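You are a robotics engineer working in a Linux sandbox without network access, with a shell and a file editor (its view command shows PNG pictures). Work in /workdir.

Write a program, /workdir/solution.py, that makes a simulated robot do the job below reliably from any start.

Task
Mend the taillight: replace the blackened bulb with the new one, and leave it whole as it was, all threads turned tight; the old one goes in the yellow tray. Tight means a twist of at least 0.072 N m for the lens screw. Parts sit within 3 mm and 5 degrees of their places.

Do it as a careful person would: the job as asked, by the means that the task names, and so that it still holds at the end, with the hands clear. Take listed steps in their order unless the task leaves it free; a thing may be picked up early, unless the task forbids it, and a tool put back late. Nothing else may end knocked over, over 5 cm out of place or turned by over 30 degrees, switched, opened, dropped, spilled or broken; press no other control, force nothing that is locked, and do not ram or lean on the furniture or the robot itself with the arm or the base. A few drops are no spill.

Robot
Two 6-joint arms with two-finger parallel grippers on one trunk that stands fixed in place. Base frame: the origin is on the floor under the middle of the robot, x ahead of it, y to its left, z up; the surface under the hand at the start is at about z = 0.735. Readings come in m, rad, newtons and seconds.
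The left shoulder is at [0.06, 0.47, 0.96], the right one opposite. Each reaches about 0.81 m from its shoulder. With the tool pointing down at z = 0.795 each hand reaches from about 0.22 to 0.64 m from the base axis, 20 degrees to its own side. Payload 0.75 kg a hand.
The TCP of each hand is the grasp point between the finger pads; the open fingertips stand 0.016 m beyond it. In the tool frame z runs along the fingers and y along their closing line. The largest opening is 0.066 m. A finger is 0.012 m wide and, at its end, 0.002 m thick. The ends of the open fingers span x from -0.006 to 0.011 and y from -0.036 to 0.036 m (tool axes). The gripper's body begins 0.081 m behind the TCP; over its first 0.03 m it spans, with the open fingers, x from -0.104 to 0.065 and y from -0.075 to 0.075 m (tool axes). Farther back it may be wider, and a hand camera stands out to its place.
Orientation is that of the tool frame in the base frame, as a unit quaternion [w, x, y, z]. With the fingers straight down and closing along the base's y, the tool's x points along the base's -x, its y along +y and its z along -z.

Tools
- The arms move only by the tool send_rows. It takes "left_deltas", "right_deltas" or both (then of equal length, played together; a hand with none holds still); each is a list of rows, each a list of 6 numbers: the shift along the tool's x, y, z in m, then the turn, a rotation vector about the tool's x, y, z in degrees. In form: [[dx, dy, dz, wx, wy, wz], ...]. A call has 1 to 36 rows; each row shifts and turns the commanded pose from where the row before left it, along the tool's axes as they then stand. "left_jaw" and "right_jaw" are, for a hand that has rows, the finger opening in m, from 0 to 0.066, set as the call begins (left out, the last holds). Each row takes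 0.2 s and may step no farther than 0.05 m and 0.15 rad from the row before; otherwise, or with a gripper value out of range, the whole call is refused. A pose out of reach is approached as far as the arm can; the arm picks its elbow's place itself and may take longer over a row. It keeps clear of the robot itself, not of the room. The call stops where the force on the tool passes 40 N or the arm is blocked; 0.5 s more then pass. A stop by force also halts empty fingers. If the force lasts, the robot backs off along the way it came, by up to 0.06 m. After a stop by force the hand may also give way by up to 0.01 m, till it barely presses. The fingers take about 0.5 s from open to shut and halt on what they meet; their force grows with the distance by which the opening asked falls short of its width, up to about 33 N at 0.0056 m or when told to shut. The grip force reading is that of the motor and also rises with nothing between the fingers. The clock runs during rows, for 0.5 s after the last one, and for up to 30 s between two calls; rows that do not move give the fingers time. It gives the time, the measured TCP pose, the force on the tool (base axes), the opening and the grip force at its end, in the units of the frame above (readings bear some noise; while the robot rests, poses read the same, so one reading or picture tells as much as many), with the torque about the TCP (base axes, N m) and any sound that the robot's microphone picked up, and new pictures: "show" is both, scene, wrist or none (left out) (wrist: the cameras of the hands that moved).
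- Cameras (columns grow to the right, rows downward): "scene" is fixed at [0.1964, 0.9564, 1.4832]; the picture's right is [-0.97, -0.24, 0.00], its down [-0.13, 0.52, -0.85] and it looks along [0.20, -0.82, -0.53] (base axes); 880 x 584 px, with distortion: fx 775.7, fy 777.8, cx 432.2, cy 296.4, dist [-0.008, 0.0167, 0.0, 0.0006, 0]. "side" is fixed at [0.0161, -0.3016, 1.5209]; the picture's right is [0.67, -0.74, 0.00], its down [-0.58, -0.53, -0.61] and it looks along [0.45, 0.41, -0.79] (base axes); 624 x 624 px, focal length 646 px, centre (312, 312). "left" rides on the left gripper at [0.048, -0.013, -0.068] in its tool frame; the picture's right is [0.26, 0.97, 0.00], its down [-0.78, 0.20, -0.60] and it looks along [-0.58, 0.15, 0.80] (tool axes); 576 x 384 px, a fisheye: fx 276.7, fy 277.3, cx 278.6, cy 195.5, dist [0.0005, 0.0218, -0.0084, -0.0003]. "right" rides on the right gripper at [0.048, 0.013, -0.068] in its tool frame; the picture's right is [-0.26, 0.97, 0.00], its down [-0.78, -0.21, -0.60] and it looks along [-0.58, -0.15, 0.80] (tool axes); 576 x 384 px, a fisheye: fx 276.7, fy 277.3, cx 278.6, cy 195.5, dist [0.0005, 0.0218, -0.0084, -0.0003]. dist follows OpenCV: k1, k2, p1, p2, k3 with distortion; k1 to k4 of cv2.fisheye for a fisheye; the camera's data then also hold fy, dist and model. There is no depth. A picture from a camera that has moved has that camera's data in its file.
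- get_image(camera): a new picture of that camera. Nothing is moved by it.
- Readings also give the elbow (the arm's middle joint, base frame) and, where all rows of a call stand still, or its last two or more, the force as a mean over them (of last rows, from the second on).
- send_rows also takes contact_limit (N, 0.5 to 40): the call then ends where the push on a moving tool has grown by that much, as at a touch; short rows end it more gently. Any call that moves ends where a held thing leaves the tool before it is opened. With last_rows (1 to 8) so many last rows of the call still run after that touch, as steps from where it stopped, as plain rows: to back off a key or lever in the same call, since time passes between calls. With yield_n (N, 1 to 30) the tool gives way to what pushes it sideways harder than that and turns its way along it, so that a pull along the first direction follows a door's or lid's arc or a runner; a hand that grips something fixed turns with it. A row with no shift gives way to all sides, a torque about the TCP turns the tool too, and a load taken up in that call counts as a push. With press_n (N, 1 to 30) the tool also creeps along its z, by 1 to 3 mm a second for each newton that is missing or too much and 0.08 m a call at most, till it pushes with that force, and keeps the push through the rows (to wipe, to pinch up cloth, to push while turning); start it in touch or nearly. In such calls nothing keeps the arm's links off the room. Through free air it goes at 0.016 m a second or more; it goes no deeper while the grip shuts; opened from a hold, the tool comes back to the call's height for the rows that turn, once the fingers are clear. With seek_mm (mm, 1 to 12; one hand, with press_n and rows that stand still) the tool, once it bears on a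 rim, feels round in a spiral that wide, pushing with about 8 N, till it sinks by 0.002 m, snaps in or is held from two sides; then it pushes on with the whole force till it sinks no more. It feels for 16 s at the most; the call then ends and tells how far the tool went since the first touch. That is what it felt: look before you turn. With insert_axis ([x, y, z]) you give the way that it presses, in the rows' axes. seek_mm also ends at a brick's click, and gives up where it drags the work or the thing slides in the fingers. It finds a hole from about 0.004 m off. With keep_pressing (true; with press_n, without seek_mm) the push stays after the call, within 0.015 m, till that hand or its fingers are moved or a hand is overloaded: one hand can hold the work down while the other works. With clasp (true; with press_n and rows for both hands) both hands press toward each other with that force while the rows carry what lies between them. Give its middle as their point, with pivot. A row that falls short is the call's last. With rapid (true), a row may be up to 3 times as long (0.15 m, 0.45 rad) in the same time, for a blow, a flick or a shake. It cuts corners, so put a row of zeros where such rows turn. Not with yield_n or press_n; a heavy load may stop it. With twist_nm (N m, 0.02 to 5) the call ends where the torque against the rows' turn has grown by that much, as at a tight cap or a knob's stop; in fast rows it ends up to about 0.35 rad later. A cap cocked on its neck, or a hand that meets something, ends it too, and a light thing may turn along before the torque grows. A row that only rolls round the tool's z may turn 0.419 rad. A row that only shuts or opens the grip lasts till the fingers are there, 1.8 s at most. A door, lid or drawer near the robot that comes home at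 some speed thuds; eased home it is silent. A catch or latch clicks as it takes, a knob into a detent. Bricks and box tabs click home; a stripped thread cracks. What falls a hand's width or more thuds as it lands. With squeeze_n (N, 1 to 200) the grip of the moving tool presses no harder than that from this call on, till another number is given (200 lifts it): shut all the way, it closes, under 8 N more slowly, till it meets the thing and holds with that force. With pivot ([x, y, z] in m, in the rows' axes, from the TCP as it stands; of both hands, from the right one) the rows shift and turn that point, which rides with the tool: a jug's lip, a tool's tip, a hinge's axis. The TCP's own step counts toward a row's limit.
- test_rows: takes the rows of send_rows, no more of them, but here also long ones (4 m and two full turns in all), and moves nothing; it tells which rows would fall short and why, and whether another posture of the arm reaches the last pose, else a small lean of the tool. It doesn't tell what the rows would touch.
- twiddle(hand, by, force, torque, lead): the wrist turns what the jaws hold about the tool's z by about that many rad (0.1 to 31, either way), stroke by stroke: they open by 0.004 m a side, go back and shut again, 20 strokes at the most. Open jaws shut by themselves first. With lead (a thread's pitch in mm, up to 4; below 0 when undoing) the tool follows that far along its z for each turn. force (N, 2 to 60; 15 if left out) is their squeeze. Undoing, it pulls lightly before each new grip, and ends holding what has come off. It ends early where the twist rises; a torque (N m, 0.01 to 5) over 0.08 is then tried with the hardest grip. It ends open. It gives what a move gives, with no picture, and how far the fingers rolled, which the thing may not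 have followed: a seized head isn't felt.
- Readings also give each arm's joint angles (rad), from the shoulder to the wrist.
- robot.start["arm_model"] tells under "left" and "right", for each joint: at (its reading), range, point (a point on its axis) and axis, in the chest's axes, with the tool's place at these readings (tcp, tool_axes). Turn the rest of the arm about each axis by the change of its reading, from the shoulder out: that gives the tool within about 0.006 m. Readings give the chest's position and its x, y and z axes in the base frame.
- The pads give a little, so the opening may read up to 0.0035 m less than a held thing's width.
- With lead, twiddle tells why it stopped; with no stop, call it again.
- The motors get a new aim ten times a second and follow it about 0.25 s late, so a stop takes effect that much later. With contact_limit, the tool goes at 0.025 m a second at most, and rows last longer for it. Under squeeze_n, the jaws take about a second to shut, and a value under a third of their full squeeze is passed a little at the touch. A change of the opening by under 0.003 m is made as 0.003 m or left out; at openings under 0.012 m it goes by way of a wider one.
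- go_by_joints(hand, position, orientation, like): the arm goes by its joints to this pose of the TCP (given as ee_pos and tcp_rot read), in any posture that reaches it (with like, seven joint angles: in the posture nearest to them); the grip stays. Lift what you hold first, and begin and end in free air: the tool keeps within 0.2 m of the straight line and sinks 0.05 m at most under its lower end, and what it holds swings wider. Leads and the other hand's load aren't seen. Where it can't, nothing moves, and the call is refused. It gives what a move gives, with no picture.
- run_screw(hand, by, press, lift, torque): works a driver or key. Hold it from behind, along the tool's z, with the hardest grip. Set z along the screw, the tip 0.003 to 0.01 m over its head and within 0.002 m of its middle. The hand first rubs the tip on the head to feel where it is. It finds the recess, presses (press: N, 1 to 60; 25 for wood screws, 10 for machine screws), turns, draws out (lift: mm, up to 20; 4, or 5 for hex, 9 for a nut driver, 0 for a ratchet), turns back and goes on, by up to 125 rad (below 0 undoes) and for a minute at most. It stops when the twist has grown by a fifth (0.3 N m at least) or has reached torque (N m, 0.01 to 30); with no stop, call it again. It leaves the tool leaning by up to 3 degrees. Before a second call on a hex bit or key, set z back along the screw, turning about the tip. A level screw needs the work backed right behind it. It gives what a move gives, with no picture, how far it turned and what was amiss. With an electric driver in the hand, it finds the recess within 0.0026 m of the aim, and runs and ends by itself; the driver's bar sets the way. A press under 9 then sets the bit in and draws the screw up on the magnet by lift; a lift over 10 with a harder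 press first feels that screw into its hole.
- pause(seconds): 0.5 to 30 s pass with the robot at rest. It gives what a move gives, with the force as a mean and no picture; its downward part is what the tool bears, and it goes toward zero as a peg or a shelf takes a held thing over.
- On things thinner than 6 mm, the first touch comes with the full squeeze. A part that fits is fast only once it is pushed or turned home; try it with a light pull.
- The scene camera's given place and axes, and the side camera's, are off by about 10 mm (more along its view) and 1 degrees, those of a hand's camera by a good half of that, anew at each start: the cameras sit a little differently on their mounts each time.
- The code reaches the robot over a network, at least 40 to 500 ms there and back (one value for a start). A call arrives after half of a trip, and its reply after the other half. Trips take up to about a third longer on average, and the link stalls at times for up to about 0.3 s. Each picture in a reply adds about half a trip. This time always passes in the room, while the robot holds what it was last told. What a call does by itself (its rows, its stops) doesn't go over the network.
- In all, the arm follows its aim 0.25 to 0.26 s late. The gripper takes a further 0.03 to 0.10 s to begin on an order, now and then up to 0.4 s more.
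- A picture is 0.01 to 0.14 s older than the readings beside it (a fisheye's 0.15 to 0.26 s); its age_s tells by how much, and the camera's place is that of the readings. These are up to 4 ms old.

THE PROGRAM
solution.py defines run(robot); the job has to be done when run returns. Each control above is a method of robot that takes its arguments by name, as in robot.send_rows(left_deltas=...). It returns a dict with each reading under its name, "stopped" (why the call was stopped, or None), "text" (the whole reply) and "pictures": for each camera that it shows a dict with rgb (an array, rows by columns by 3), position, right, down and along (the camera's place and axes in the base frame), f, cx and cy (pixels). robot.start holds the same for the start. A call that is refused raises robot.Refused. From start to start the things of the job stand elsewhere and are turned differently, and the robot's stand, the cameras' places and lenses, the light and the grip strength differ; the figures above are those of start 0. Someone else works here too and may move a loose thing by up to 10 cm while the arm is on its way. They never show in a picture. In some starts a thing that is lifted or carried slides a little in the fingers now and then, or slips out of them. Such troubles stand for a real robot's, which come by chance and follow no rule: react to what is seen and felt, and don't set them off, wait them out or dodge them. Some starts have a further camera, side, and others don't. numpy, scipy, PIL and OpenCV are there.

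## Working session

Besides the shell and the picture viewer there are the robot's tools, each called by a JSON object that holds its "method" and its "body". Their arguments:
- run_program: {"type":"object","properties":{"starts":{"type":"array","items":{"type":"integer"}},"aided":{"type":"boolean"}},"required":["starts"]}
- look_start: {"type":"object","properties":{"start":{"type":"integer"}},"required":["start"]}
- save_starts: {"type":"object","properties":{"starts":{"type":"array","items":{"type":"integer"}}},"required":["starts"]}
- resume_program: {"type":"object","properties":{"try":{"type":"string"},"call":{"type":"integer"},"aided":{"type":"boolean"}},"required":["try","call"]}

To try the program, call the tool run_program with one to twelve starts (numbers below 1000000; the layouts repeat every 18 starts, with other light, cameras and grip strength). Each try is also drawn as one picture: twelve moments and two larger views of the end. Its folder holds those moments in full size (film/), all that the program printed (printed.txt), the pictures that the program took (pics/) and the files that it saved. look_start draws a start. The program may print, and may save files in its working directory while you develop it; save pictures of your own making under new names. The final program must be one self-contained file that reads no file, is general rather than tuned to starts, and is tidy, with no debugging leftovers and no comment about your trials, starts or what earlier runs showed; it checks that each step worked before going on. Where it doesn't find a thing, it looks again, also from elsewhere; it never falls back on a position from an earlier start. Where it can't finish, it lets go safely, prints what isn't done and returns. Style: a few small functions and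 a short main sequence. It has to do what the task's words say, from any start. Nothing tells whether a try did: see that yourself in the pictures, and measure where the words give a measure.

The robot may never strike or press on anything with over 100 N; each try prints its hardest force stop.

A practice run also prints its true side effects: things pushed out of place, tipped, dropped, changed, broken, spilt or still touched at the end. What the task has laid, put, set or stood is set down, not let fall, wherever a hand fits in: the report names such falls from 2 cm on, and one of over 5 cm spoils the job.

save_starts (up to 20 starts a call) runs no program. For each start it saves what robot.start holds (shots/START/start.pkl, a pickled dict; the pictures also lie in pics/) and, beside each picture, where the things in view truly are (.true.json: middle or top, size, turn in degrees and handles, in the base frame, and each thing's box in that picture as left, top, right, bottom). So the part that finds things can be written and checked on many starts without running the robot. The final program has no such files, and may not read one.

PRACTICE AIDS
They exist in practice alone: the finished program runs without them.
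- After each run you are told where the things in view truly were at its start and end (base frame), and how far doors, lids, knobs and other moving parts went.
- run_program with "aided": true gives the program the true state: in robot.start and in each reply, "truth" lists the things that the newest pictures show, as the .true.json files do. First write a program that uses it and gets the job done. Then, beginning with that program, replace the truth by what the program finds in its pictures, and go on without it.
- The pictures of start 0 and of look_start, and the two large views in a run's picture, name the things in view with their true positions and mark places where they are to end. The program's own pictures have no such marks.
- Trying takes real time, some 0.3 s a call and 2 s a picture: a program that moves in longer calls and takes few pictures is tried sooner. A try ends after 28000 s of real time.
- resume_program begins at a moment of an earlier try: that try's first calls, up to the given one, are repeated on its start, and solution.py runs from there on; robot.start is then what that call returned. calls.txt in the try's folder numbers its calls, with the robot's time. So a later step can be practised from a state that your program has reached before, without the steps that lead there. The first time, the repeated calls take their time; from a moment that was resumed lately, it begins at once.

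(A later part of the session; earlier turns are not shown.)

```bash
cd /workdir; python3 -c "
import json,glob,pickle
for s in range(18):
    d=pickle.load(open(f'shots/{s}/start.pkl','rb'))
    seen={}
    for f in glob.glob(f'shots/{s}/pics/*.true.json'):
        t=json.load(open(f))
        for x in t['things']:
            if 'centre' in x: seen[x['name']]=x
    g=lambda n:(seen[n]['centre'][:2],seen[n]['yaw'],seen[n]['tilt']) if n in seen else None
    print(s,'side' in d['pictures'],'lens',g('red tail lens'),'bulb',g('new bulb'),'drv',g('orange cross screwdriver'),'board',g('taillight parts board'))
    print('     scene',d['pictures']['scene']['position'],d['pictures']['scene']['rgb'].shape,d['pictures']['scene']['f'], 'side',d['pictures'].get('side',{}).get('position'), d['pictures']['right']['rgb'].shape, d['pictures']['right']['f'],d['pictures']['right'].get('model'))
"; python3 -m pip list 2>/dev/null; python3 -c "import cv2,scipy,numpy,PIL;print(cv2.__version__,scipy.__version__,numpy.__version__,PIL.__version__)"; python3 -c "import matplotlib" ; python3 -c "import torch"; which gcc g++
```

```text
0 True lens ([0.448, -0.037], -112.0, 0) bulb ([0.343, -0.149], 124.0, 78) drv ([0.29, -0.166], -90.0, 0) board ([0.381, -0.027], -90.0, 0)
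     scene [0.1964 0.9564 1.4832] (584, 880, 3) 775.7 side [ 0.0161 -0.3016  1.5209] (384, 576, 3) 276.7 fisheye
1 True lens ([0.413, 0.061], -76.0, 0) bulb ([0.348, -0.147], 75.0, 78) drv ([0.272, -0.118], -90.0, 0) board ([0.364, 0.022], -90.0, 0)
     scene [0.1552 0.671  1.3134] (584, 880, 3) 768.9 side [0.8079 0.4483 1.4483] (384, 576, 3) 276.7 fisheye
2 True lens ([0.394, 0.045], -93.0, 0) bulb ([0.412, -0.094], 89.0, 78) drv ([0.245, -0.12], -90.0, 0) board ([0.335, 0.02], -90.0, 0)
     scene [ 0.1755 -0.5094  1.4089] (584, 880, 3) 775.7 side [0.584  0.6432 1.4093] (384, 576, 3) 276.7 fisheye
3 True lens ([0.432, -0.105], -90.0, 0) bulb ([0.323, -0.318], -138.0, 78) drv ([0.284, -0.284], -91.0, 0) board ([0.376, -0.146], -91.0, 0)
     scene [ 0.1887 -0.9811  1.5438] (584, 880, 3) 775.7 side [ 0.8077 -0.4164  1.4504] (384, 576, 3) 276.7 fisheye
4 True lens ([0.391, -0.026], -68.0, 0) bulb ([0.359, -0.168], -135.0, 78) drv ([0.263, -0.21], -90.0, 0) board ([0.354, -0.07], -90.0, 0)
     scene [0.2238 0.6238 1.3225] (584, 880, 3) 775.7 side [ 0.322  -0.0741  1.6764] (384, 576, 3) 276.7 fisheye
5 True lens ([0.322, -0.041], -74.0, 0) bulb ([0.467, -0.231], -157.0, 105) drv ([0.313, -0.253], -84.0, 0) board ([0.389, -0.105], -84.0, 0)
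     scene [ 0.1489 -0.7886  1.328 ] (584, 880, 3) 775.7 side [-0.2127  0.3711  1.3507] (384, 576, 3) 276.7 fisheye
6 True lens ([0.358, -0.015], -103.0, 0) bulb ([0.322, -0.201], -106.0, 78) drv ([0.26, -0.208], -85.0, 0) board ([0.337, -0.06], -85.0, 0)
     scene [-0.1277 -0.4626  1.2888] (584, 880, 3) 775.7 side [0.3888 0.6688 1.2887] (384, 576, 3) 276.7 fisheye
7 True lens ([0.419, -0.08], -125.0, 0) bulb ([0.434, -0.193], -108.0, 78) drv ([0.298, -0.214], -86.0, 0) board ([0.379, -0.069], -86.0, 0)
     scene [0.1686 0.7648 1.6775] (584, 880, 3) 775.7 side [ 0.0976 -0.6571  1.3107] (384, 576, 3) 276.7 fisheye
8 True lens ([0.411, -0.03], -70.0, 0) bulb ([0.449, -0.236], 162.0, 78) drv ([0.301, -0.207], -86.0, 0) board ([0.382, -0.062], -86.0, 0)
     scene [ 0.2368 -0.7148  1.3219] (584, 880, 3) 775.7 side [0.5296 0.6432 1.3217] (384, 576, 3) 276.7 fisheye
9 True lens ([0.402, -0.047], -87.0, 0) bulb ([0.444, -0.183], -88.0, 78) drv ([0.237, -0.226], -90.0, 0) board ([0.329, -0.087], -90.0, 0)
     scene [0.7918 0.3184 1.4384] (584, 880, 3) 638.6 side [0.1139 0.112  1.6304] (384, 576, 3) 276.7 fisheye
10 True lens ([0.402, -0.02], -95.0, 0) bulb ([0.314, -0.125], -45.0, 78) drv ([0.238, -0.142], -88.0, 0) board ([0.324, 0.001], -88.0, 0)
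     scene [0.1888 0.6159 1.3951] (584, 880, 3) 724.7 side [ 0.3205 -0.5343  1.3952] (384, 576, 3) 276.7 fisheye
11 True lens ([0.364, -0.02], -68.0, 0) bulb ([0.265, -0.055], -92.0, 78) drv ([0.224, -0.181], -93.0, 0) board ([0.321, -0.045], -93.0, 0)
     scene [0.1807 0.5675 1.4006] (584, 880, 3) 775.7 side [-0.1932 -0.4443  1.7937] (384, 576, 3) 276.7 fisheye
12 True lens ([0.324, -0.047], -105.0, 0) bulb ([0.496, -0.201], 125.0, 78) drv ([0.294, -0.255], -89.0, 0) board ([0.382, -0.114], -89.0, 0)
     scene [ 0.1947 -0.7026  1.3797] (584, 880, 3) 775.7 side [0.2638 0.6037 1.3786] (384, 576, 3) 276.7 fisheye
13 True lens ([0.389, 0.031], -73.0, 0) bulb ([0.563, -0.096], 5.0, 78) drv ([0.36, -0.168], -84.0, 0) board ([0.435, -0.019], -84.0, 0)
     scene [-0.0459 -0.5111  1.8133] (584, 880, 3) 775.7 side [ 0.8764 -0.0926  1.5447] (384, 576, 3) 276.7 fisheye
14 True lens ([0.327, 0.066], -133.0, 0) bulb ([0.445, -0.13], 13.0, 78) drv ([0.298, -0.122], -89.0, 0) board ([0.385, 0.019], -89.0, 0)
     scene [-0.0464  0.3877  1.5612] (584, 880, 3) 775.7 side [ 0.4363 -0.655   1.3424] (384, 576, 3) 276.7 fisheye
15 True lens ([0.394, -0.03], -67.0, 0) bulb ([0.297, -0.137], 112.0, 78) drv ([0.236, -0.13], -96.0, 0) board ([0.339, 0.0], -96.0, 0)
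     scene [-0.1526  0.608   1.7212] (584, 880, 3) 775.7 side [-0.0474 -0.3306  1.4709] (384, 576, 3) 276.7 fisheye
16 True lens ([0.334, 0.012], -88.0, 0) bulb ([0.489, -0.167], 31.0, 78) drv ([0.3, -0.237], -86.0, 0) board ([0.379, -0.091], -86.0, 0)
     scene [ 0.0321 -0.9708  1.5416] (584, 880, 3) 775.7 side [-0.3775  0.6153  1.5418] (384, 576, 3) 276.7 fisheye
17 True lens ([0.489, -0.083], -84.0, 0) bulb ([0.467, -0.23], 58.0, 78) drv ([0.338, -0.265], -90.0, 0) board ([0.429, -0.125], -90.0, 0)
     scene [ 0.6039 -0.5347  1.5073] (584, 880, 3) 769.1 side [0.2385 0.6461 1.7721] (384, 576, 3) 276.7 fisheye
4.12.0 1.16.1 2.3.5 12.3.0Traceback (most recent call last):
  File "<string>", line 1, in <module>
    import matplotlib
ModuleNotFoundError: No module named 'matplotlib'
Traceback (most recent call last):
  File "<string>", line 1, in <module>
    import torch
ModuleNotFoundError: No module named 'torch'
which: no gcc in (/usr/local/sbin:/usr/local/bin:/usr/sbin:/usr/bin:/sbin:/bin)
which: no g++ in (/usr/local/sbin:/usr/local/bin:/usr/sbin:/usr/bin:/sbin:/bin)
```

```bash
cd /workdir; mkdir -p view; python3 -c "
import pickle,cv2,numpy as np
ims=[]
for s in range(18):
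    d=pickle.load(open(f'shots/{s}/start.pkl','rb'))
    im=d['pictures']['scene']['rgb'][:,:,::-1]
    im=cv2.resize(im,(587,390),interpolation=cv2.INTER_AREA).copy()
    cv2.putText(im,str(s),(10,30),0,1,(0,255,0),2)
    ims.append(im)
for k in range(2):
    cv2.imwrite(f'view/sc{k}.png',np.vstack([np.hstack(ims[k*9+i*3:k*9+i*3+3]) for i in range(3)]))
d=pickle.load(open(f'shots/0/start.pkl','rb'))
cv2.imwrite('view/a.png',cv2.resize(d['pictures']['side']['rgb'][50:624,200:624,::-1],None,fx=2.5,fy=2.5,interpolation=cv2.INTER_CUBIC))
"
```

```text
(no output)
```

View /workdir/view/sc0.png

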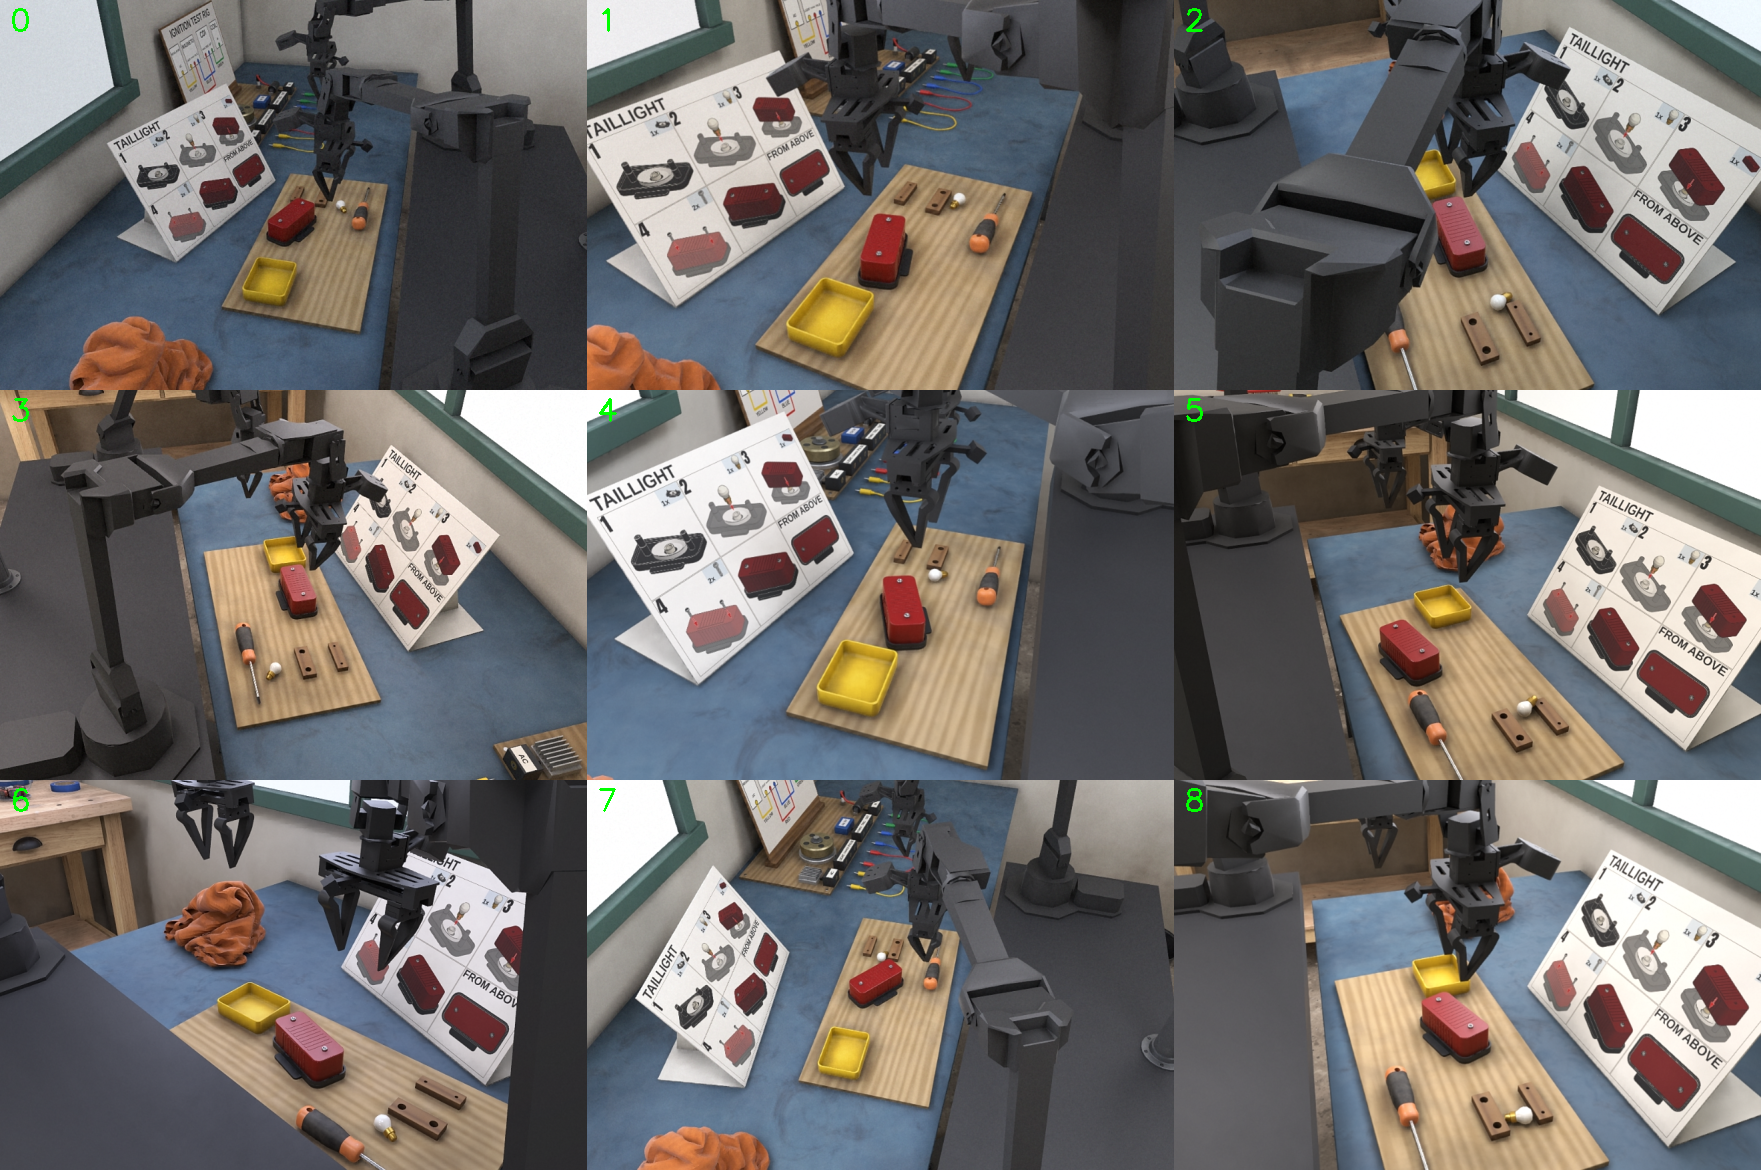

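View /workdir/view/a.png

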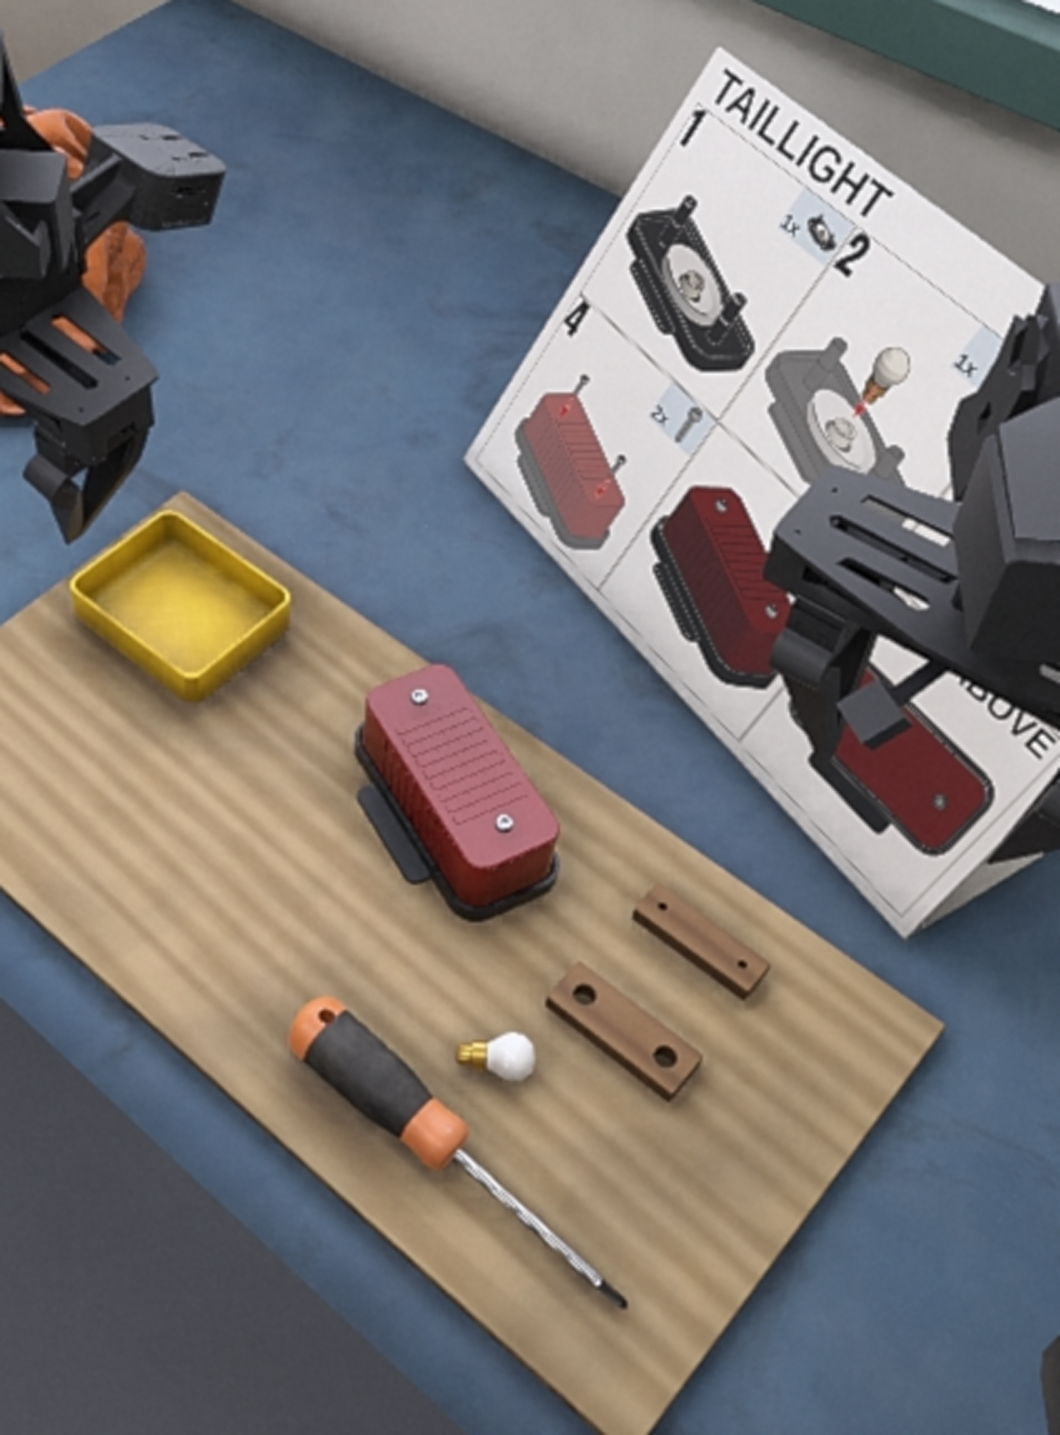

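```bash
cd /workdir; ls; python3 -c "
import pickle,cv2,numpy as np
d=pickle.load(open(f'shots/4/start.pkl','rb'))
cv2.imwrite('view/a.png',cv2.resize(d['pictures']['scene']['rgb'][20:450,20:420,::-1],None,fx=3,fy=3,interpolation=cv2.INTER_CUBIC))
ims=[]
for s in [1,2,4,5,6,8]:
    d=pickle.load(open(f'shots/{s}/start.pkl','rb'))
    ims.append(d['pictures']['right']['rgb'][:,:,::-1])
cv2.imwrite('view/b.png',np.vstack([np.hstack(ims[:3]),np.hstack(ims[3:])]))
"
```

```text
pics
shots
start0
view
```

View /workdir/view/a.png

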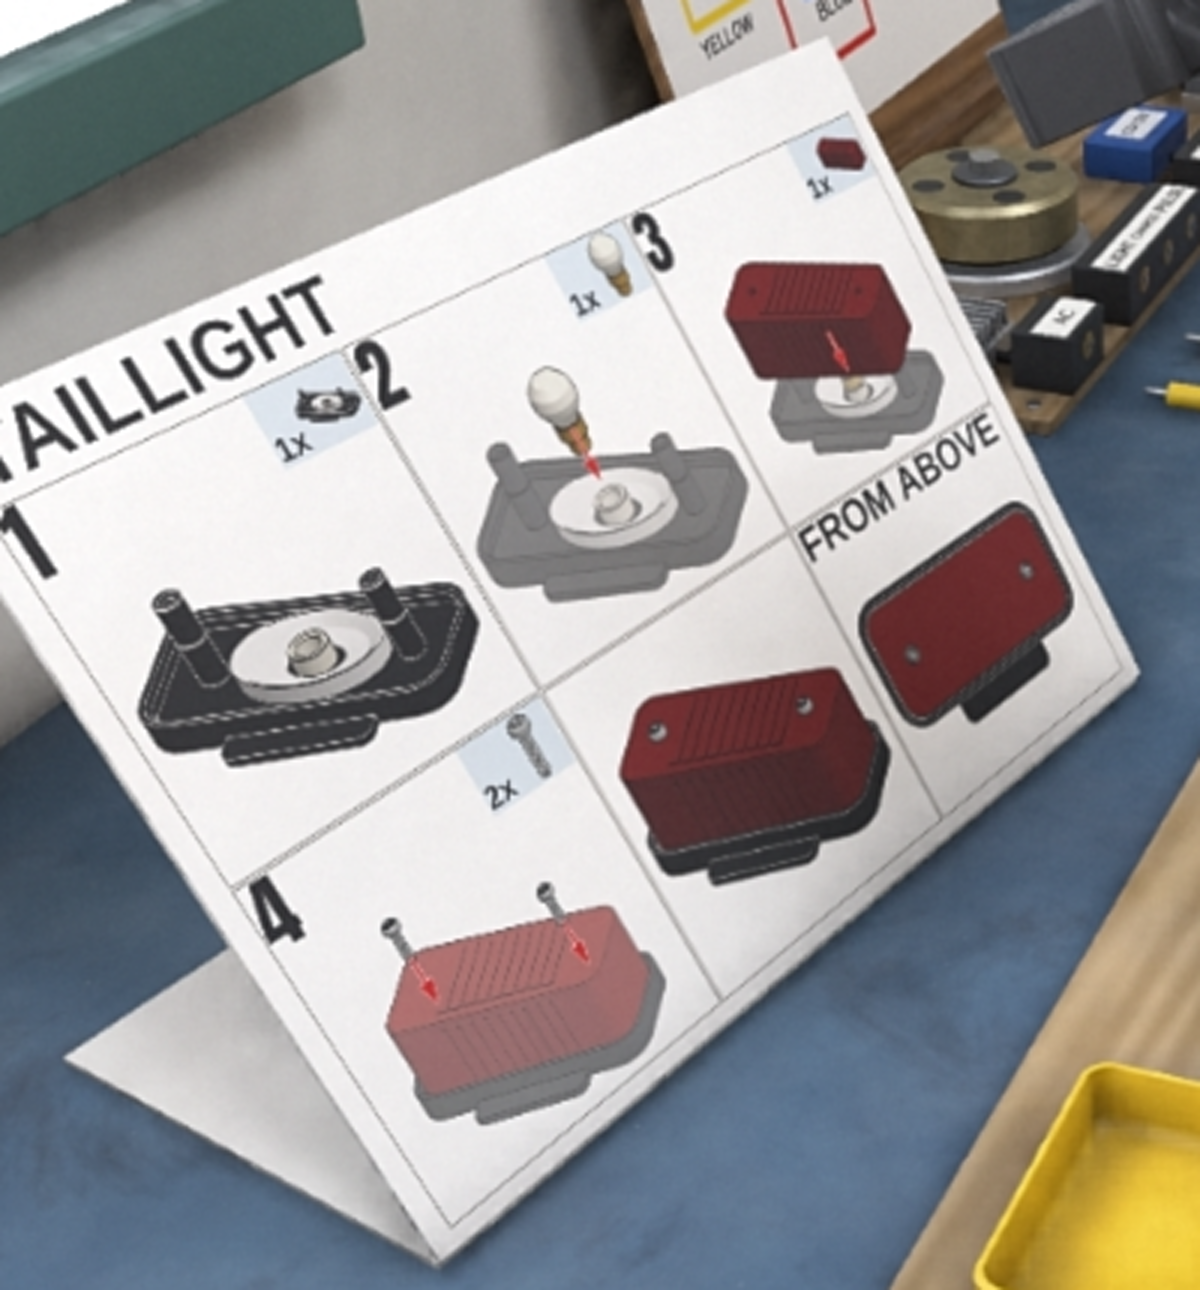

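View /workdir/view/b.png

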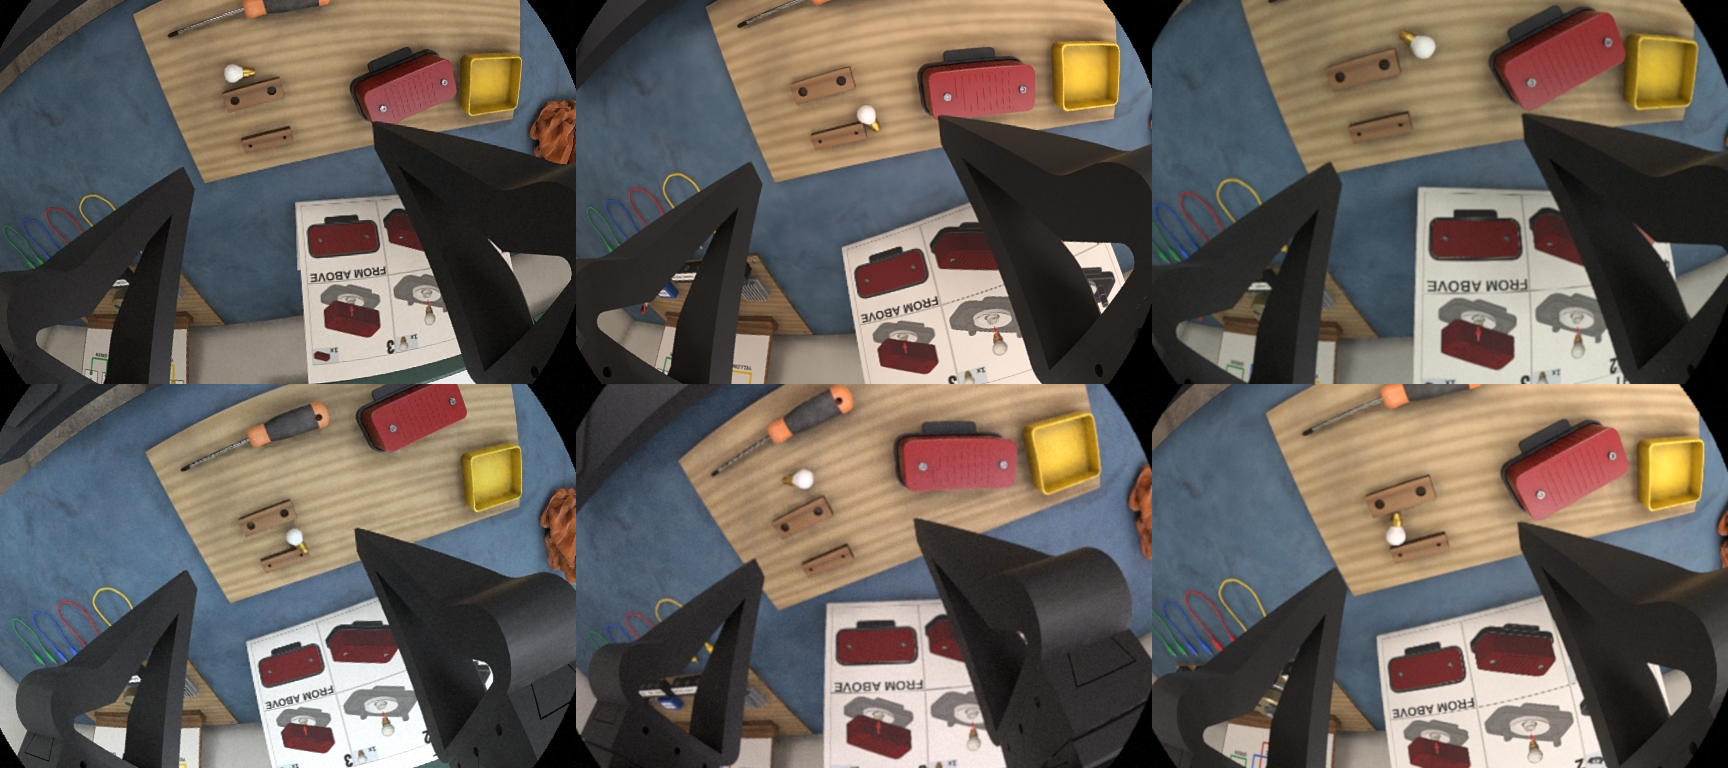

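```bash
cd /workdir; cat > solution.py <<'EOF'
import os, numpy as np
from scipy.spatial.transform import Rotation as Rot
def show(tag,r):
    print(tag, 'clock',r['clock'],'R',r['right_ee_pos'],r['right_tcp_rot'],'F',r['right_ft_force'],'gap',r['right_finger_gap'],r['right_grip_force'],'stopped',r['stopped'])
def run(robot):
    print(os.getcwd(), os.listdir('.'), os.path.exists('/workdir/shots'))
    print([a for a in dir(robot) if not a.startswith('_')])
    s=robot.start
    print(s.keys()); print(s['truth'])
    z=[[0]*6]
    r=robot.send_rows(right_deltas=z); print(r.keys()); print(r['text'])
    r=robot.send_rows(right_deltas=z); show('zero',r)
    r=robot.send_rows(right_deltas=z*5,right_jaw=0.0,show='wrist'); show('zero',r); print(r['text'])
    r=robot.send_rows(right_deltas=[[0.02,0.03,0.02,0,0,0]]*5,right_jaw=0.03,show='wrist'); show('move',r)
    r=robot.send_rows(right_deltas=z); show('zero',r)
    for i in range(6):
        r=robot.send_rows(right_deltas=[[0.001,0,0,0,0,0]]); show('x+1',r)
    for i in range(6):
        r=robot.send_rows(right_deltas=[[-0.001,0,0,0,0,0]]); show('x-1',r)
    for i in range(6):
        r=robot.send_rows(right_deltas=[[0,0.001,0,0,0,0]]); show('y+1',r)
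    for i in range(6):
        r=robot.send_rows(right_deltas=[[0,-0.001,0,0,0,0]]); show('y-1',r)
    for i in range(6):
        r=robot.send_rows(right_deltas=[[0,0,0.001,0,0,0]]); show('z+1',r)
    for i in range(6):
        r=robot.send_rows(right_deltas=[[0,0,-0.001,0,0,0]]); show('z-1',r)
    t=robot.test_rows(right_deltas=[[-0.03,0.02,0,0,0,0]]*8); print(t)
    r=robot.get_image(camera='right'); print(r.keys(), r['text'], r.get('truth'))
    r=robot.pause(seconds=0.5); print(r['text'])
EOF
```

```text
(no output)
```

{"method": "run_program", "body": {"starts": [0], "aided": true}}

```text
start 0: the program ran to its end; ended at 42 s after 44 calls; force stops 0; side effects: none; picture: runs/002_start0/film.png
truly, at the start (base frame, m): taillight body middle [0.442, -0.035, 0.767], turned -112.0 degrees; red tail lens middle [0.448, -0.037, 0.773], turned -112.0 degrees; new bulb middle [0.343, -0.149, 0.754], turned 124.0 degrees; lens screw middle [0.465, 0.005, 0.787], turned -112.0 degrees; lens screw middle [0.431, -0.08, 0.787], turned -112.0 degrees; yellow tray top [0.442, 0.173, 0.749], turned -90.0 degrees; yellow tray middle [0.442, 0.173, 0.76], turned -90.0 degrees; taillight parts board middle [0.381, -0.027, 0.746], turned -90.0 degrees; orange cross screwdriver middle [0.29, -0.166, 0.76], turned -90.0 degrees; taillight leaflet middle [0.706, -0.094, 0.868], turned -107.0 degrees; yellow patch lead middle [0.514, -0.515, 0.737]; yellow plug middle [0.609, -0.479, 0.741], turned -90.0 degrees
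truly, at the end (base frame, m): taillight body middle [0.442, -0.035, 0.767], turned -112.0 degrees; red tail lens middle [0.448, -0.037, 0.773], turned -112.0 degrees; new bulb middle [0.343, -0.149, 0.754], turned 124.0 degrees; lens screw middle [0.465, 0.005, 0.787], turned -112.0 degrees; lens screw middle [0.431, -0.08, 0.787], turned -112.0 degrees; yellow tray top [0.442, 0.173, 0.749], turned -90.0 degrees; orange cross screwdriver middle [0.29, -0.166, 0.76], turned -90.0 degrees; taillight parts board middle [0.381, -0.027, 0.746], turned -90.0 degrees; yellow tray middle [0.442, 0.173, 0.76], turned -90.0 degrees; taillight leaflet middle [0.706, -0.094, 0.868], turned -107.0 degrees
foot_top_z': [0.745, 0.775]}, {'name': 'taillight leaflet', 'centre': [0.706, -0.094, 0.868], 'size': [0.42, 0.193, 0.265], 'yaw': -107.0, 'tilt': 0, 'foot_top_z': [0.735, 1.0]}], 'pictures': {}}
dict_keys(['stopped', 'text', 'taken', 'truth', 'pictures']) taken [{'name': 'taillight body', 'centre': [0.442, -0.035, 0.767], 'size': [0.14, 0.079, 0.044], 'yaw': -112.0, 'tilt': 0, 'foot_top_z': [0.745, 0.789]}, {'name': 'red tail lens', 'centre': [0.448, -0.037, 0.773], 'size': [0.13, 0.056, 0.043], 'yaw': -112.0, 'tilt': 0, 'foot_top_z': [0.752, 0.795]}, {'name': 'new bulb', 'centre': [0.343, -0.149, 0.754], 'size': [0.023, 0.023, 0.039], 'yaw': 124.0, 'tilt': 78, 'foot_top_z': [0.739, 0.77]}, {'name': 'lens screw', 'centre': [0.465, 0.005, 0.787], 'size': [0.009, 0.009, 0.024], 'yaw': -112.0, 'tilt': 0, 'foot_top_z': [0.775, 0.799]}, {'name': 'lens screw', 'centre': [0.431, -0.08, 0.787], 'size': [0.009, 0.009, 0.024], 'yaw': -112.0, 'tilt': 0, 'foot_top_z': [0.775, 0.799]}, {'name': 'yellow tray', 'top': [0.442, 0.173, 0.749], 'size': [0.104, 0.084], 'yaw': -90.0}, {'name': 'orange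 cross screwdriver', 'centre': [0.29, -0.166, 0.76], 'size': [0.204, 0.034, 0.031], 'yaw': -90.0, 'tilt': 0, 'foot_top_z': [0.745, 0.776], 'handles': [[0.29, -0.11, 0.76]]}, {'name': 'taillight parts board', 'centre': [0.381, -0.027, 0.746], 'size': [0.56, 0.28, 0.022], 'yaw': -90.0, 'tilt': 0, 'foot_top_z': [0.735, 0.757]}, {'name': 'yellow tray', 'centre': [0.442, 0.173, 0.76], 'size': [0.11, 0.09, 0.03], 'yaw': -90.0, 'tilt': 0, 'foot_top_z': [0.745, 0.775]}, {'name': 'taillight leaflet', 'centre': [0.706, -0.094, 0.868], 'size': [0.42, 0.193, 0.265], 'yaw': -107.0, 'tilt': 0, 'foot_top_z': [0.735, 1.0]}]
clock: 42.1
left_ee_pos: [0.3233, 0.1417, 0.9912]
left_tcp_rot: [-0.005, 0.002, 1.0, 0.006]
left_ft_force: [-0.4, 0.5, -0.3]
left_mean force: [-0.3, 0.34, -0.17]
left_moment: [-0.01, 0.02, 0.03]
left_finger_gap: 0.0659
left_grip_force: 0.0
left_joint angles: [0.894, 0.234, 0.0, 1.494, 0.0, 1.431, 0.89]
left_elbow: [0.1401, 0.37, 1.2381]
right_ee_pos: [0.3185, -0.105, 0.9197]
right_tcp_rot: [-0.008, -0.002, 1.0, -0.01]
right_ft_force: [-1.1, 0.6, -2.9]
right_mean force: [-0.23, -0.26, -2.39]
right_moment: [0.13, -0.15, 0.04]
right_finger_gap: 0.03
right_grip_force: 0.1
right_joint angles: [0.953, 0.386, 0.0, 1.51, 0.002, 1.271, 0.949]
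right_elbow: [0.157, -0.3331, 1.2151]
chest position: [-0.0001, 0.0001, 0.9601]
chest axes: [[1.0, 0.0, 0.0], [0.0, 1.0, 0.0], [0.0, 0.0, 1.0]]
```

```bash
cd /workdir; ls runs runs/002_start0 runs/002_start0/*/; grep -v "name'" runs/002_start0/printed.txt | cut -c1-260 | grep -v "^left_\|^chest"; grep -o "^{'stopped.\{700\}" runs/002_start0/printed.txt; head -5 runs/002_start0/calls.txt
```

```text
runs:
002_start0

runs/002_start0:
calls.txt
film
film.png
pics
printed.txt
solution.py

runs/002_start0/film/:
00_0s.png
01_6s.png
02_6s.png
03_12s.png
04_17s.png
05_23s.png
06_23s.png
07_28s.png
08_34s.png
09_39s.png
10_39s.png
11_42s.png

runs/002_start0/pics/:
000_left.json
000_left.png
000_right.json
000_right.png
000_scene.json
000_scene.png
000_side.json
000_side.png
003_right.json
003_right.png
004_right.json
004_right.png
050_right.json
050_right.png
/workdir/runs/002_start0 ['.link', 'solution.py', 'printed.txt', 'pics'] True
['Refused', 'start']
dict_keys(['stopped', 'text', 'clock', 'left_ee_pos', 'left_tcp_rot', 'left_ft_force', 'left_moment', 'left_finger_gap', 'left_grip_force', 'left_joint angles', 'left_elbow', 'right_ee_pos', 'right_tcp_rot', 'right_ft_force', 'right_moment', 'right_finger_gap'
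dict_keys(['stopped', 'text', 'clock', 'left_ee_pos', 'left_tcp_rot', 'left_ft_force', 'left_mean force', 'left_moment', 'left_finger_gap', 'left_grip_force', 'left_joint angles', 'left_elbow', 'right_ee_pos', 'right_tcp_rot', 'right_ft_force', 'right_mean for
clock: 0.9
right_ee_pos: [0.4207, -0.2527, 1.0253]
right_tcp_rot: [-0.008, -0.002, 1.0, -0.003]
right_ft_force: [0.1, 0.5, -0.5]
right_mean force: [0.3, 0.24, 0.47]
right_moment: [-0.11, 0.01, -0.01]
right_finger_gap: 0.0659
right_grip_force: 0.1
right_joint angles: [0.541, 0.223, 0.0, 1.396, 0.003, 1.539, 0.536]
right_elbow: [0.167, -0.406, 1.239]
right joints allow a turn about the tool's z of: [2.443, -3.491]
zero clock 1.8 R [0.4207, -0.2528, 1.0253] [-0.008, -0.002, 1.0, -0.003] F [0.3, 0.9, 1.0] gap 0.0659 0.1 stopped None
zero clock 4.0 R [0.4206, -0.2527, 1.0253] [-0.008, -0.002, 1.0, -0.002] F [1.0, 0.2, 0.8] gap 0.0 24.1 stopped None
clock: 4.0
right_ee_pos: [0.4206, -0.2527, 1.0253]
right_tcp_rot: [-0.008, -0.002, 1.0, -0.002]
right_ft_force: [1.0, 0.2, 0.8]
right_mean force: [0.1, 0.12, 0.11]
right_moment: [-0.07, -0.01, -0.04]
right_finger_gap: 0.0
right_grip_force: 24.1
right_joint angles: [0.539, 0.223, 0.0, 1.396, 0.005, 1.538, 0.536]
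right_elbow: [0.167, -0.406, 1.239]
right joints allow a turn about the tool's z of: [2.443, -3.491]
move clock 5.8 R [0.3162, -0.106, 0.9288] [-0.007, -0.004, 1.0, -0.009] F [-3.5, -5.0, -0.1] gap 0.03 0.0 stopped None
zero clock 6.8 R [0.3165, -0.1054, 0.9283] [-0.007, -0.003, 1.0, -0.009] F [-3.9, -5.1, 0.2] gap 0.03 0.1 stopped None
x+1 clock 7.8 R [0.3169, -0.105, 0.9283] [-0.006, -0.003, 1.0, -0.008] F [-2.4, -1.5, 0.7] gap 0.03 0.0 stopped None
x+1 clock 8.7 R [0.317, -0.1049, 0.9283] [-0.006, -0.003, 1.0, -0.008] F [-1.7, -1.4, 1.0] gap 0.03 0.0 stopped None
x+1 clock 9.6 R [0.3176, -0.1043, 0.9282] [-0.004, -0.002, 1.0, -0.006] F [0.6, 1.6, 1.2] gap 0.03 0.1 stopped None
x+1 clock 10.6 R [0.317, -0.1039, 0.9279] [-0.004, -0.002, 1.0, -0.006] F [1.7, 1.7, 1.4] gap 0.03 0.1 stopped None
x+1 clock 11.5 R [0.3162, -0.1046, 0.9268] [-0.005, -0.001, 1.0, -0.007] F [1.9, 2.8, 2.4] gap 0.03 0.1 stopped None
x+1 clock 12.4 R [0.3156, -0.1044, 0.9261] [-0.005, -0.002, 1.0, -0.007] F [1.6, 1.8, 2.4] gap 0.03 0.1 stopped None
x-1 clock 13.4 R [0.3155, -0.1045, 0.926] [-0.005, -0.002, 1.0, -0.007] F [0.4, 0.6, 0.4] gap 0.03 0.1 stopped None
x-1 clock 14.3 R [0.3155, -0.1044, 0.926] [-0.005, -0.002, 1.0, -0.007] F [-0.7, -0.4, 0.5] gap 0.03 0.1 stopped None
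x-1 clock 15.2 R [0.3155, -0.1044, 0.926] [-0.005, -0.002, 1.0, -0.007] F [-0.4, -0.3, 0.5] gap 0.03 0.1 stopped None
x-1 clock 16.2 R [0.3159, -0.1046, 0.926] [-0.005, -0.001, 1.0, -0.007] F [-2.2, -2.5, -0.1] gap 0.03 0.1 stopped None
x-1 clock 17.1 R [0.3163, -0.1048, 0.9261] [-0.005, -0.001, 1.0, -0.007] F [-2.1, -2.6, -0.4] gap 0.03 0.1 stopped None
x-1 clock 18.0 R [0.3176, -0.1052, 0.9263] [-0.005, -0.001, 1.0, -0.007] F [-3.7, -5.8, -0.4] gap 0.03 0.1 stopped None
y+1 clock 18.9 R [0.3182, -0.1042, 0.9267] [-0.004, -0.001, 1.0, -0.006] F [-2.8, -6.3, 0.0] gap 0.03 0.1 stopped None
y+1 clock 19.9 R [0.3192, -0.1031, 0.926] [-0.004, -0.001, 1.0, -0.006] F [-3.3, -6.1, -2.2] gap 0.03 0.0 stopped None
y+1 clock 20.8 R [0.3195, -0.1026, 0.9265] [-0.004, -0.001, 1.0, -0.006] F [-4.3, -5.5, -1.6] gap 0.03 0.0 stopped None
y+1 clock 21.7 R [0.3194, -0.1023, 0.9259] [-0.004, -0.001, 1.0, -0.006] F [-3.7, -5.8, -0.6] gap 0.03 0.2 stopped None
y+1 clock 22.7 R [0.32, -0.1012, 0.9259] [-0.004, -0.002, 1.0, -0.006] F [-3.6, -5.7, -0.6] gap 0.03 0.0 stopped None
y+1 clock 23.6 R [0.3206, -0.1, 0.9263] [-0.004, -0.002, 1.0, -0.006] F [-4.5, -5.6, -1.5] gap 0.03 0.1 stopped None
y-1 clock 24.5 R [0.3206, -0.1, 0.9263] [-0.004, -0.002, 1.0, -0.006] F [-1.4, -2.7, -0.2] gap 0.03 0.0 stopped None
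y-1 clock 25.5 R [0.3206, -0.1, 0.9263] [-0.004, -0.002, 1.0, -0.006] F [-0.4, 0.8, 0.9] gap 0.03 0.0 stopped None
y-1 clock 26.4 R [0.3206, -0.1, 0.9262] [-0.004, -0.002, 1.0, -0.006] F [1.4, 1.9, 0.7] gap 0.03 0.1 stopped None
y-1 clock 27.3 R [0.3201, -0.1007, 0.9251] [-0.005, -0.002, 1.0, -0.007] F [1.3, 3.2, 1.2] gap 0.03 0.1 stopped None
y-1 clock 28.3 R [0.3193, -0.1019, 0.9235] [-0.006, -0.002, 1.0, -0.009] F [2.9, 4.5, 1.7] gap 0.03 0.1 stopped None
y-1 clock 29.2 R [0.3197, -0.1032, 0.9217] [-0.007, -0.002, 1.0, -0.009] F [3.5, 4.8, -0.3] gap 0.03 0.1 stopped None
z+1 clock 30.1 R [0.3196, -0.1034, 0.9216] [-0.007, -0.002, 1.0, -0.01] F [2.7, 5.2, 0.6] gap 0.03 0.1 stopped None
z+1 clock 31.1 R [0.32, -0.1034, 0.9216] [-0.006, -0.002, 1.0, -0.009] F [1.3, 3.2, 1.3] gap 0.03 0.0 stopped None
z+1 clock 32.0 R [0.3199, -0.1035, 0.921] [-0.006, -0.002, 1.0, -0.008] F [3.7, 4.9, 0.3] gap 0.03 0.1 stopped None
z+1 clock 32.9 R [0.3198, -0.1035, 0.9206] [-0.006, -0.002, 1.0, -0.008] F [3.4, 4.9, 0.8] gap 0.03 0.1 stopped None
z+1 clock 33.8 R [0.32, -0.1035, 0.9198] [-0.005, -0.002, 1.0, -0.007] F [3.2, 4.9, 0.7] gap 0.03 0.0 stopped None
z+1 clock 34.8 R [0.32, -0.1035, 0.9191] [-0.005, -0.002, 1.0, -0.007] F [1.9, 3.7, 1.1] gap 0.03 0.0 stopped None
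z-1 clock 35.7 R [0.3198, -0.1037, 0.9188] [-0.005, -0.002, 1.0, -0.007] F [3.0, 4.7, 0.3] gap 0.03 0.0 stopped None
z-1 clock 36.6 R [0.3198, -0.1038, 0.9188] [-0.005, -0.002, 1.0, -0.007] F [0.8, 2.4, -0.7] gap 0.03 0.1 stopped None
z-1 clock 37.6 R [0.3197, -0.1039, 0.9188] [-0.005, -0.002, 1.0, -0.007] F [0.5, 1.4, -2.0] gap 0.03 0.1 stopped None
z-1 clock 38.5 R [0.3193, -0.1044, 0.9188] [-0.006, -0.002, 1.0, -0.008] F [0.3, 1.7, -2.1] gap 0.03 0.1 stopped None
z-1 clock 39.4 R [0.3189, -0.1048, 0.919] [-0.007, -0.002, 1.0, -0.01] F [0.3, 0.3, -1.8] gap 0.03 0.0 stopped None
z-1 clock 40.4 R [0.3184, -0.1052, 0.9193] [-0.008, -0.002, 1.0, -0.01] F [-0.6, -0.5, -3.0] gap 0.03 0.1 stopped None
clock: 42.1
right_ee_pos: [0.3185, -0.105, 0.9197]
right_tcp_rot: [-0.008, -0.002, 1.0, -0.01]
right_ft_force: [-1.1, 0.6, -2.9]
right_mean force: [-0.23, -0.26, -2.39]
right_moment: [0.13, -0.15, 0.04]
right_finger_gap: 0.03
right_grip_force: 0.1
right_joint angles: [0.953, 0.386, 0.0, 1.51, 0.002, 1.271, 0.949]
right_elbow: [0.157, -0.3331, 1.2151]
{'stopped': None, 'text': 'right hand would fall short: row 4, 5, 6, 7, 8 (row 4: the arm is stretched; short by 0.007 m and 0.0 rad; no clear posture reaches the last pose from here)', 'right hand would fall short': 'row 4, 5, 6, 7, 8 (row 4: the arm is stretched; short by 0.007 m and 0.0 rad; no clear posture reaches the last pose from here)', 'truth': [{'name': 'taillight body', 'centre': [0.442, -0.035, 0.767], 'size': [0.14, 0.079, 0.044], 'yaw': -112.0, 'tilt': 0, 'foot_top_z': [0.745, 0.789]}, {'name': 'red tail lens', 'centre': [0.448, -0.037, 0.773], 'size': [0.13, 0.056, 0.043], 'yaw': -112.0, 'tilt': 0, 'foot_top_z': [0.752, 0.795]}, {'name': 'new bulb', 'centre': [0.343, -0.149, 0.754], '
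1 0.9 s send_rows
2 1.8 s send_rows
3 4.0 s send_rows
4 5.8 s send_rows
5 6.8 s send_rows
```

```bash
cd /workdir; mkdir -p dev; cat > dev/lib0.py <<'EOF'
import numpy as np, pickle, json
from scipy.spatial.transform import Rotation as Rot
def T(R=np.eye(3),p=(0,0,0)):
    M=np.eye(4); M[:3,:3]=R; M[:3,3]=p; return M
def pose_of(r,h):
    w,x,y,z=r[h+'_tcp_rot']; return T(Rot.from_quat([x,y,z,w]).as_matrix(),r[h+'_ee_pos'])
DOWN=np.diag([-1.,1,-1])
def down(yaw=0,pitch=0,roll=0):
    return Rot.from_euler('z',yaw,degrees=True).as_matrix()@DOWN@Rot.from_euler('yx',[pitch,roll],degrees=True).as_matrix()
def rows_to(A,B,step=0.03,turn=0.12,n=None):
    rv=Rot.from_matrix(A[:3,:3].T@B[:3,:3]).as_rotvec(); d=B[:3,3]-A[:3,3]
    if n is None: n=int(max(1,np.ceil(np.linalg.norm(d)/step),np.ceil(np.linalg.norm(rv)/turn)))
    R=A[:3,:3]; out=[]
    for i in range(n):
        out.append([*map(float,R.T@d/n),*map(float,np.degrees(rv/n))]); R=R@Rot.from_rotvec(rv/n).as_matrix()
    return out
class Dev:
    def __init__(s,robot):
        s.robot=robot; s.r=robot.start; s.cmd={h:pose_of(s.r,h) for h in('left','right')}; s.log=[]
        s.rec('start',s.r)
    def rec(s,tag,r):
        s.log.append(dict(tag=tag,r=r,cmd={h:c.copy() for h,c in s.cmd.items()}))
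    def save(s,name='log.pkl'):
        pickle.dump(s.log,open(name,'wb'))
    def go(s,h,B,tag='',step=0.03,turn=0.12,still=0,**kw):
        rows=rows_to(s.cmd[h],B,step,turn)+[[0.]*6]*still
        jaw=kw.pop('jaw',None)
        if jaw is not None: kw[h+'_jaw']=jaw
        while rows:
            s.r=s.robot.send_rows(**{h+'_deltas':rows[:36]},**kw); rows=rows[36:]
        s.cmd[h]=B.copy(); s.rec(tag,s.r); s.say(h,tag); return s.r
    def say(s,h,tag):
        M=pose_of(s.r,h); C=s.cmd[h]
        print(tag,'t',s.r['clock'],'pos',np.round(M[:3,3],4),'err',np.round((M[:3,3]-C[:3,3])*1e3,1),np.round(np.degrees(Rot.from_matrix(M[:3,:3]@C[:3,:3].T).as_rotvec()),2),'F',s.r[h+'_ft_force'],s.r[h+'_moment'],'gap',s.r[h+'_finger_gap'],s.r[h+'_grip_force'],s.r['stopped'] or '')
    def pic(s,cam,tag=''):
        p=s.robot.get_image(camera=cam); r=dict(s.r); r['pictures']=p['pictures']; r['truth']=p.get('truth'); s.rec(tag,r); return p['pictures'][cam]
EOF
cat > dev/e1.py <<'EOF'
def run(robot):
    d=Dev(robot); h='right'
    P=np.array([0.36,-0.12,0.90])
    d.go(h,T(down(0),P),'P')
    for k in range(2):
        for ax in range(3):
            for sg in (1,-1):
                q=P.copy(); q[ax]+=sg*0.03
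                d.go(h,T(down(0),q),f'out{ax}{sg}')
                d.go(h,T(down(0),P),f'back{ax}{sg}')
    d.r=robot.pause(seconds=10); d.say(h,'pause')
    d.r=robot.pause(seconds=10); d.say(h,'pause')
    for i in range(5): d.go(h,T(down(0),P),'zero')
    rng=np.random.default_rng(0)
    for i in range(60):
        q=P+rng.normal(size=3)*[0.03,0.03,0.02]*(1 if i%3==0 else 0.1)
        d.go(h,T(down(*rng.normal(size=3)*(5 if i%3==0 else 0.5)),q),'rnd')
    d.save()
EOF
cat dev/lib0.py dev/e1.py > solution.py
```

```text
(no output)
```

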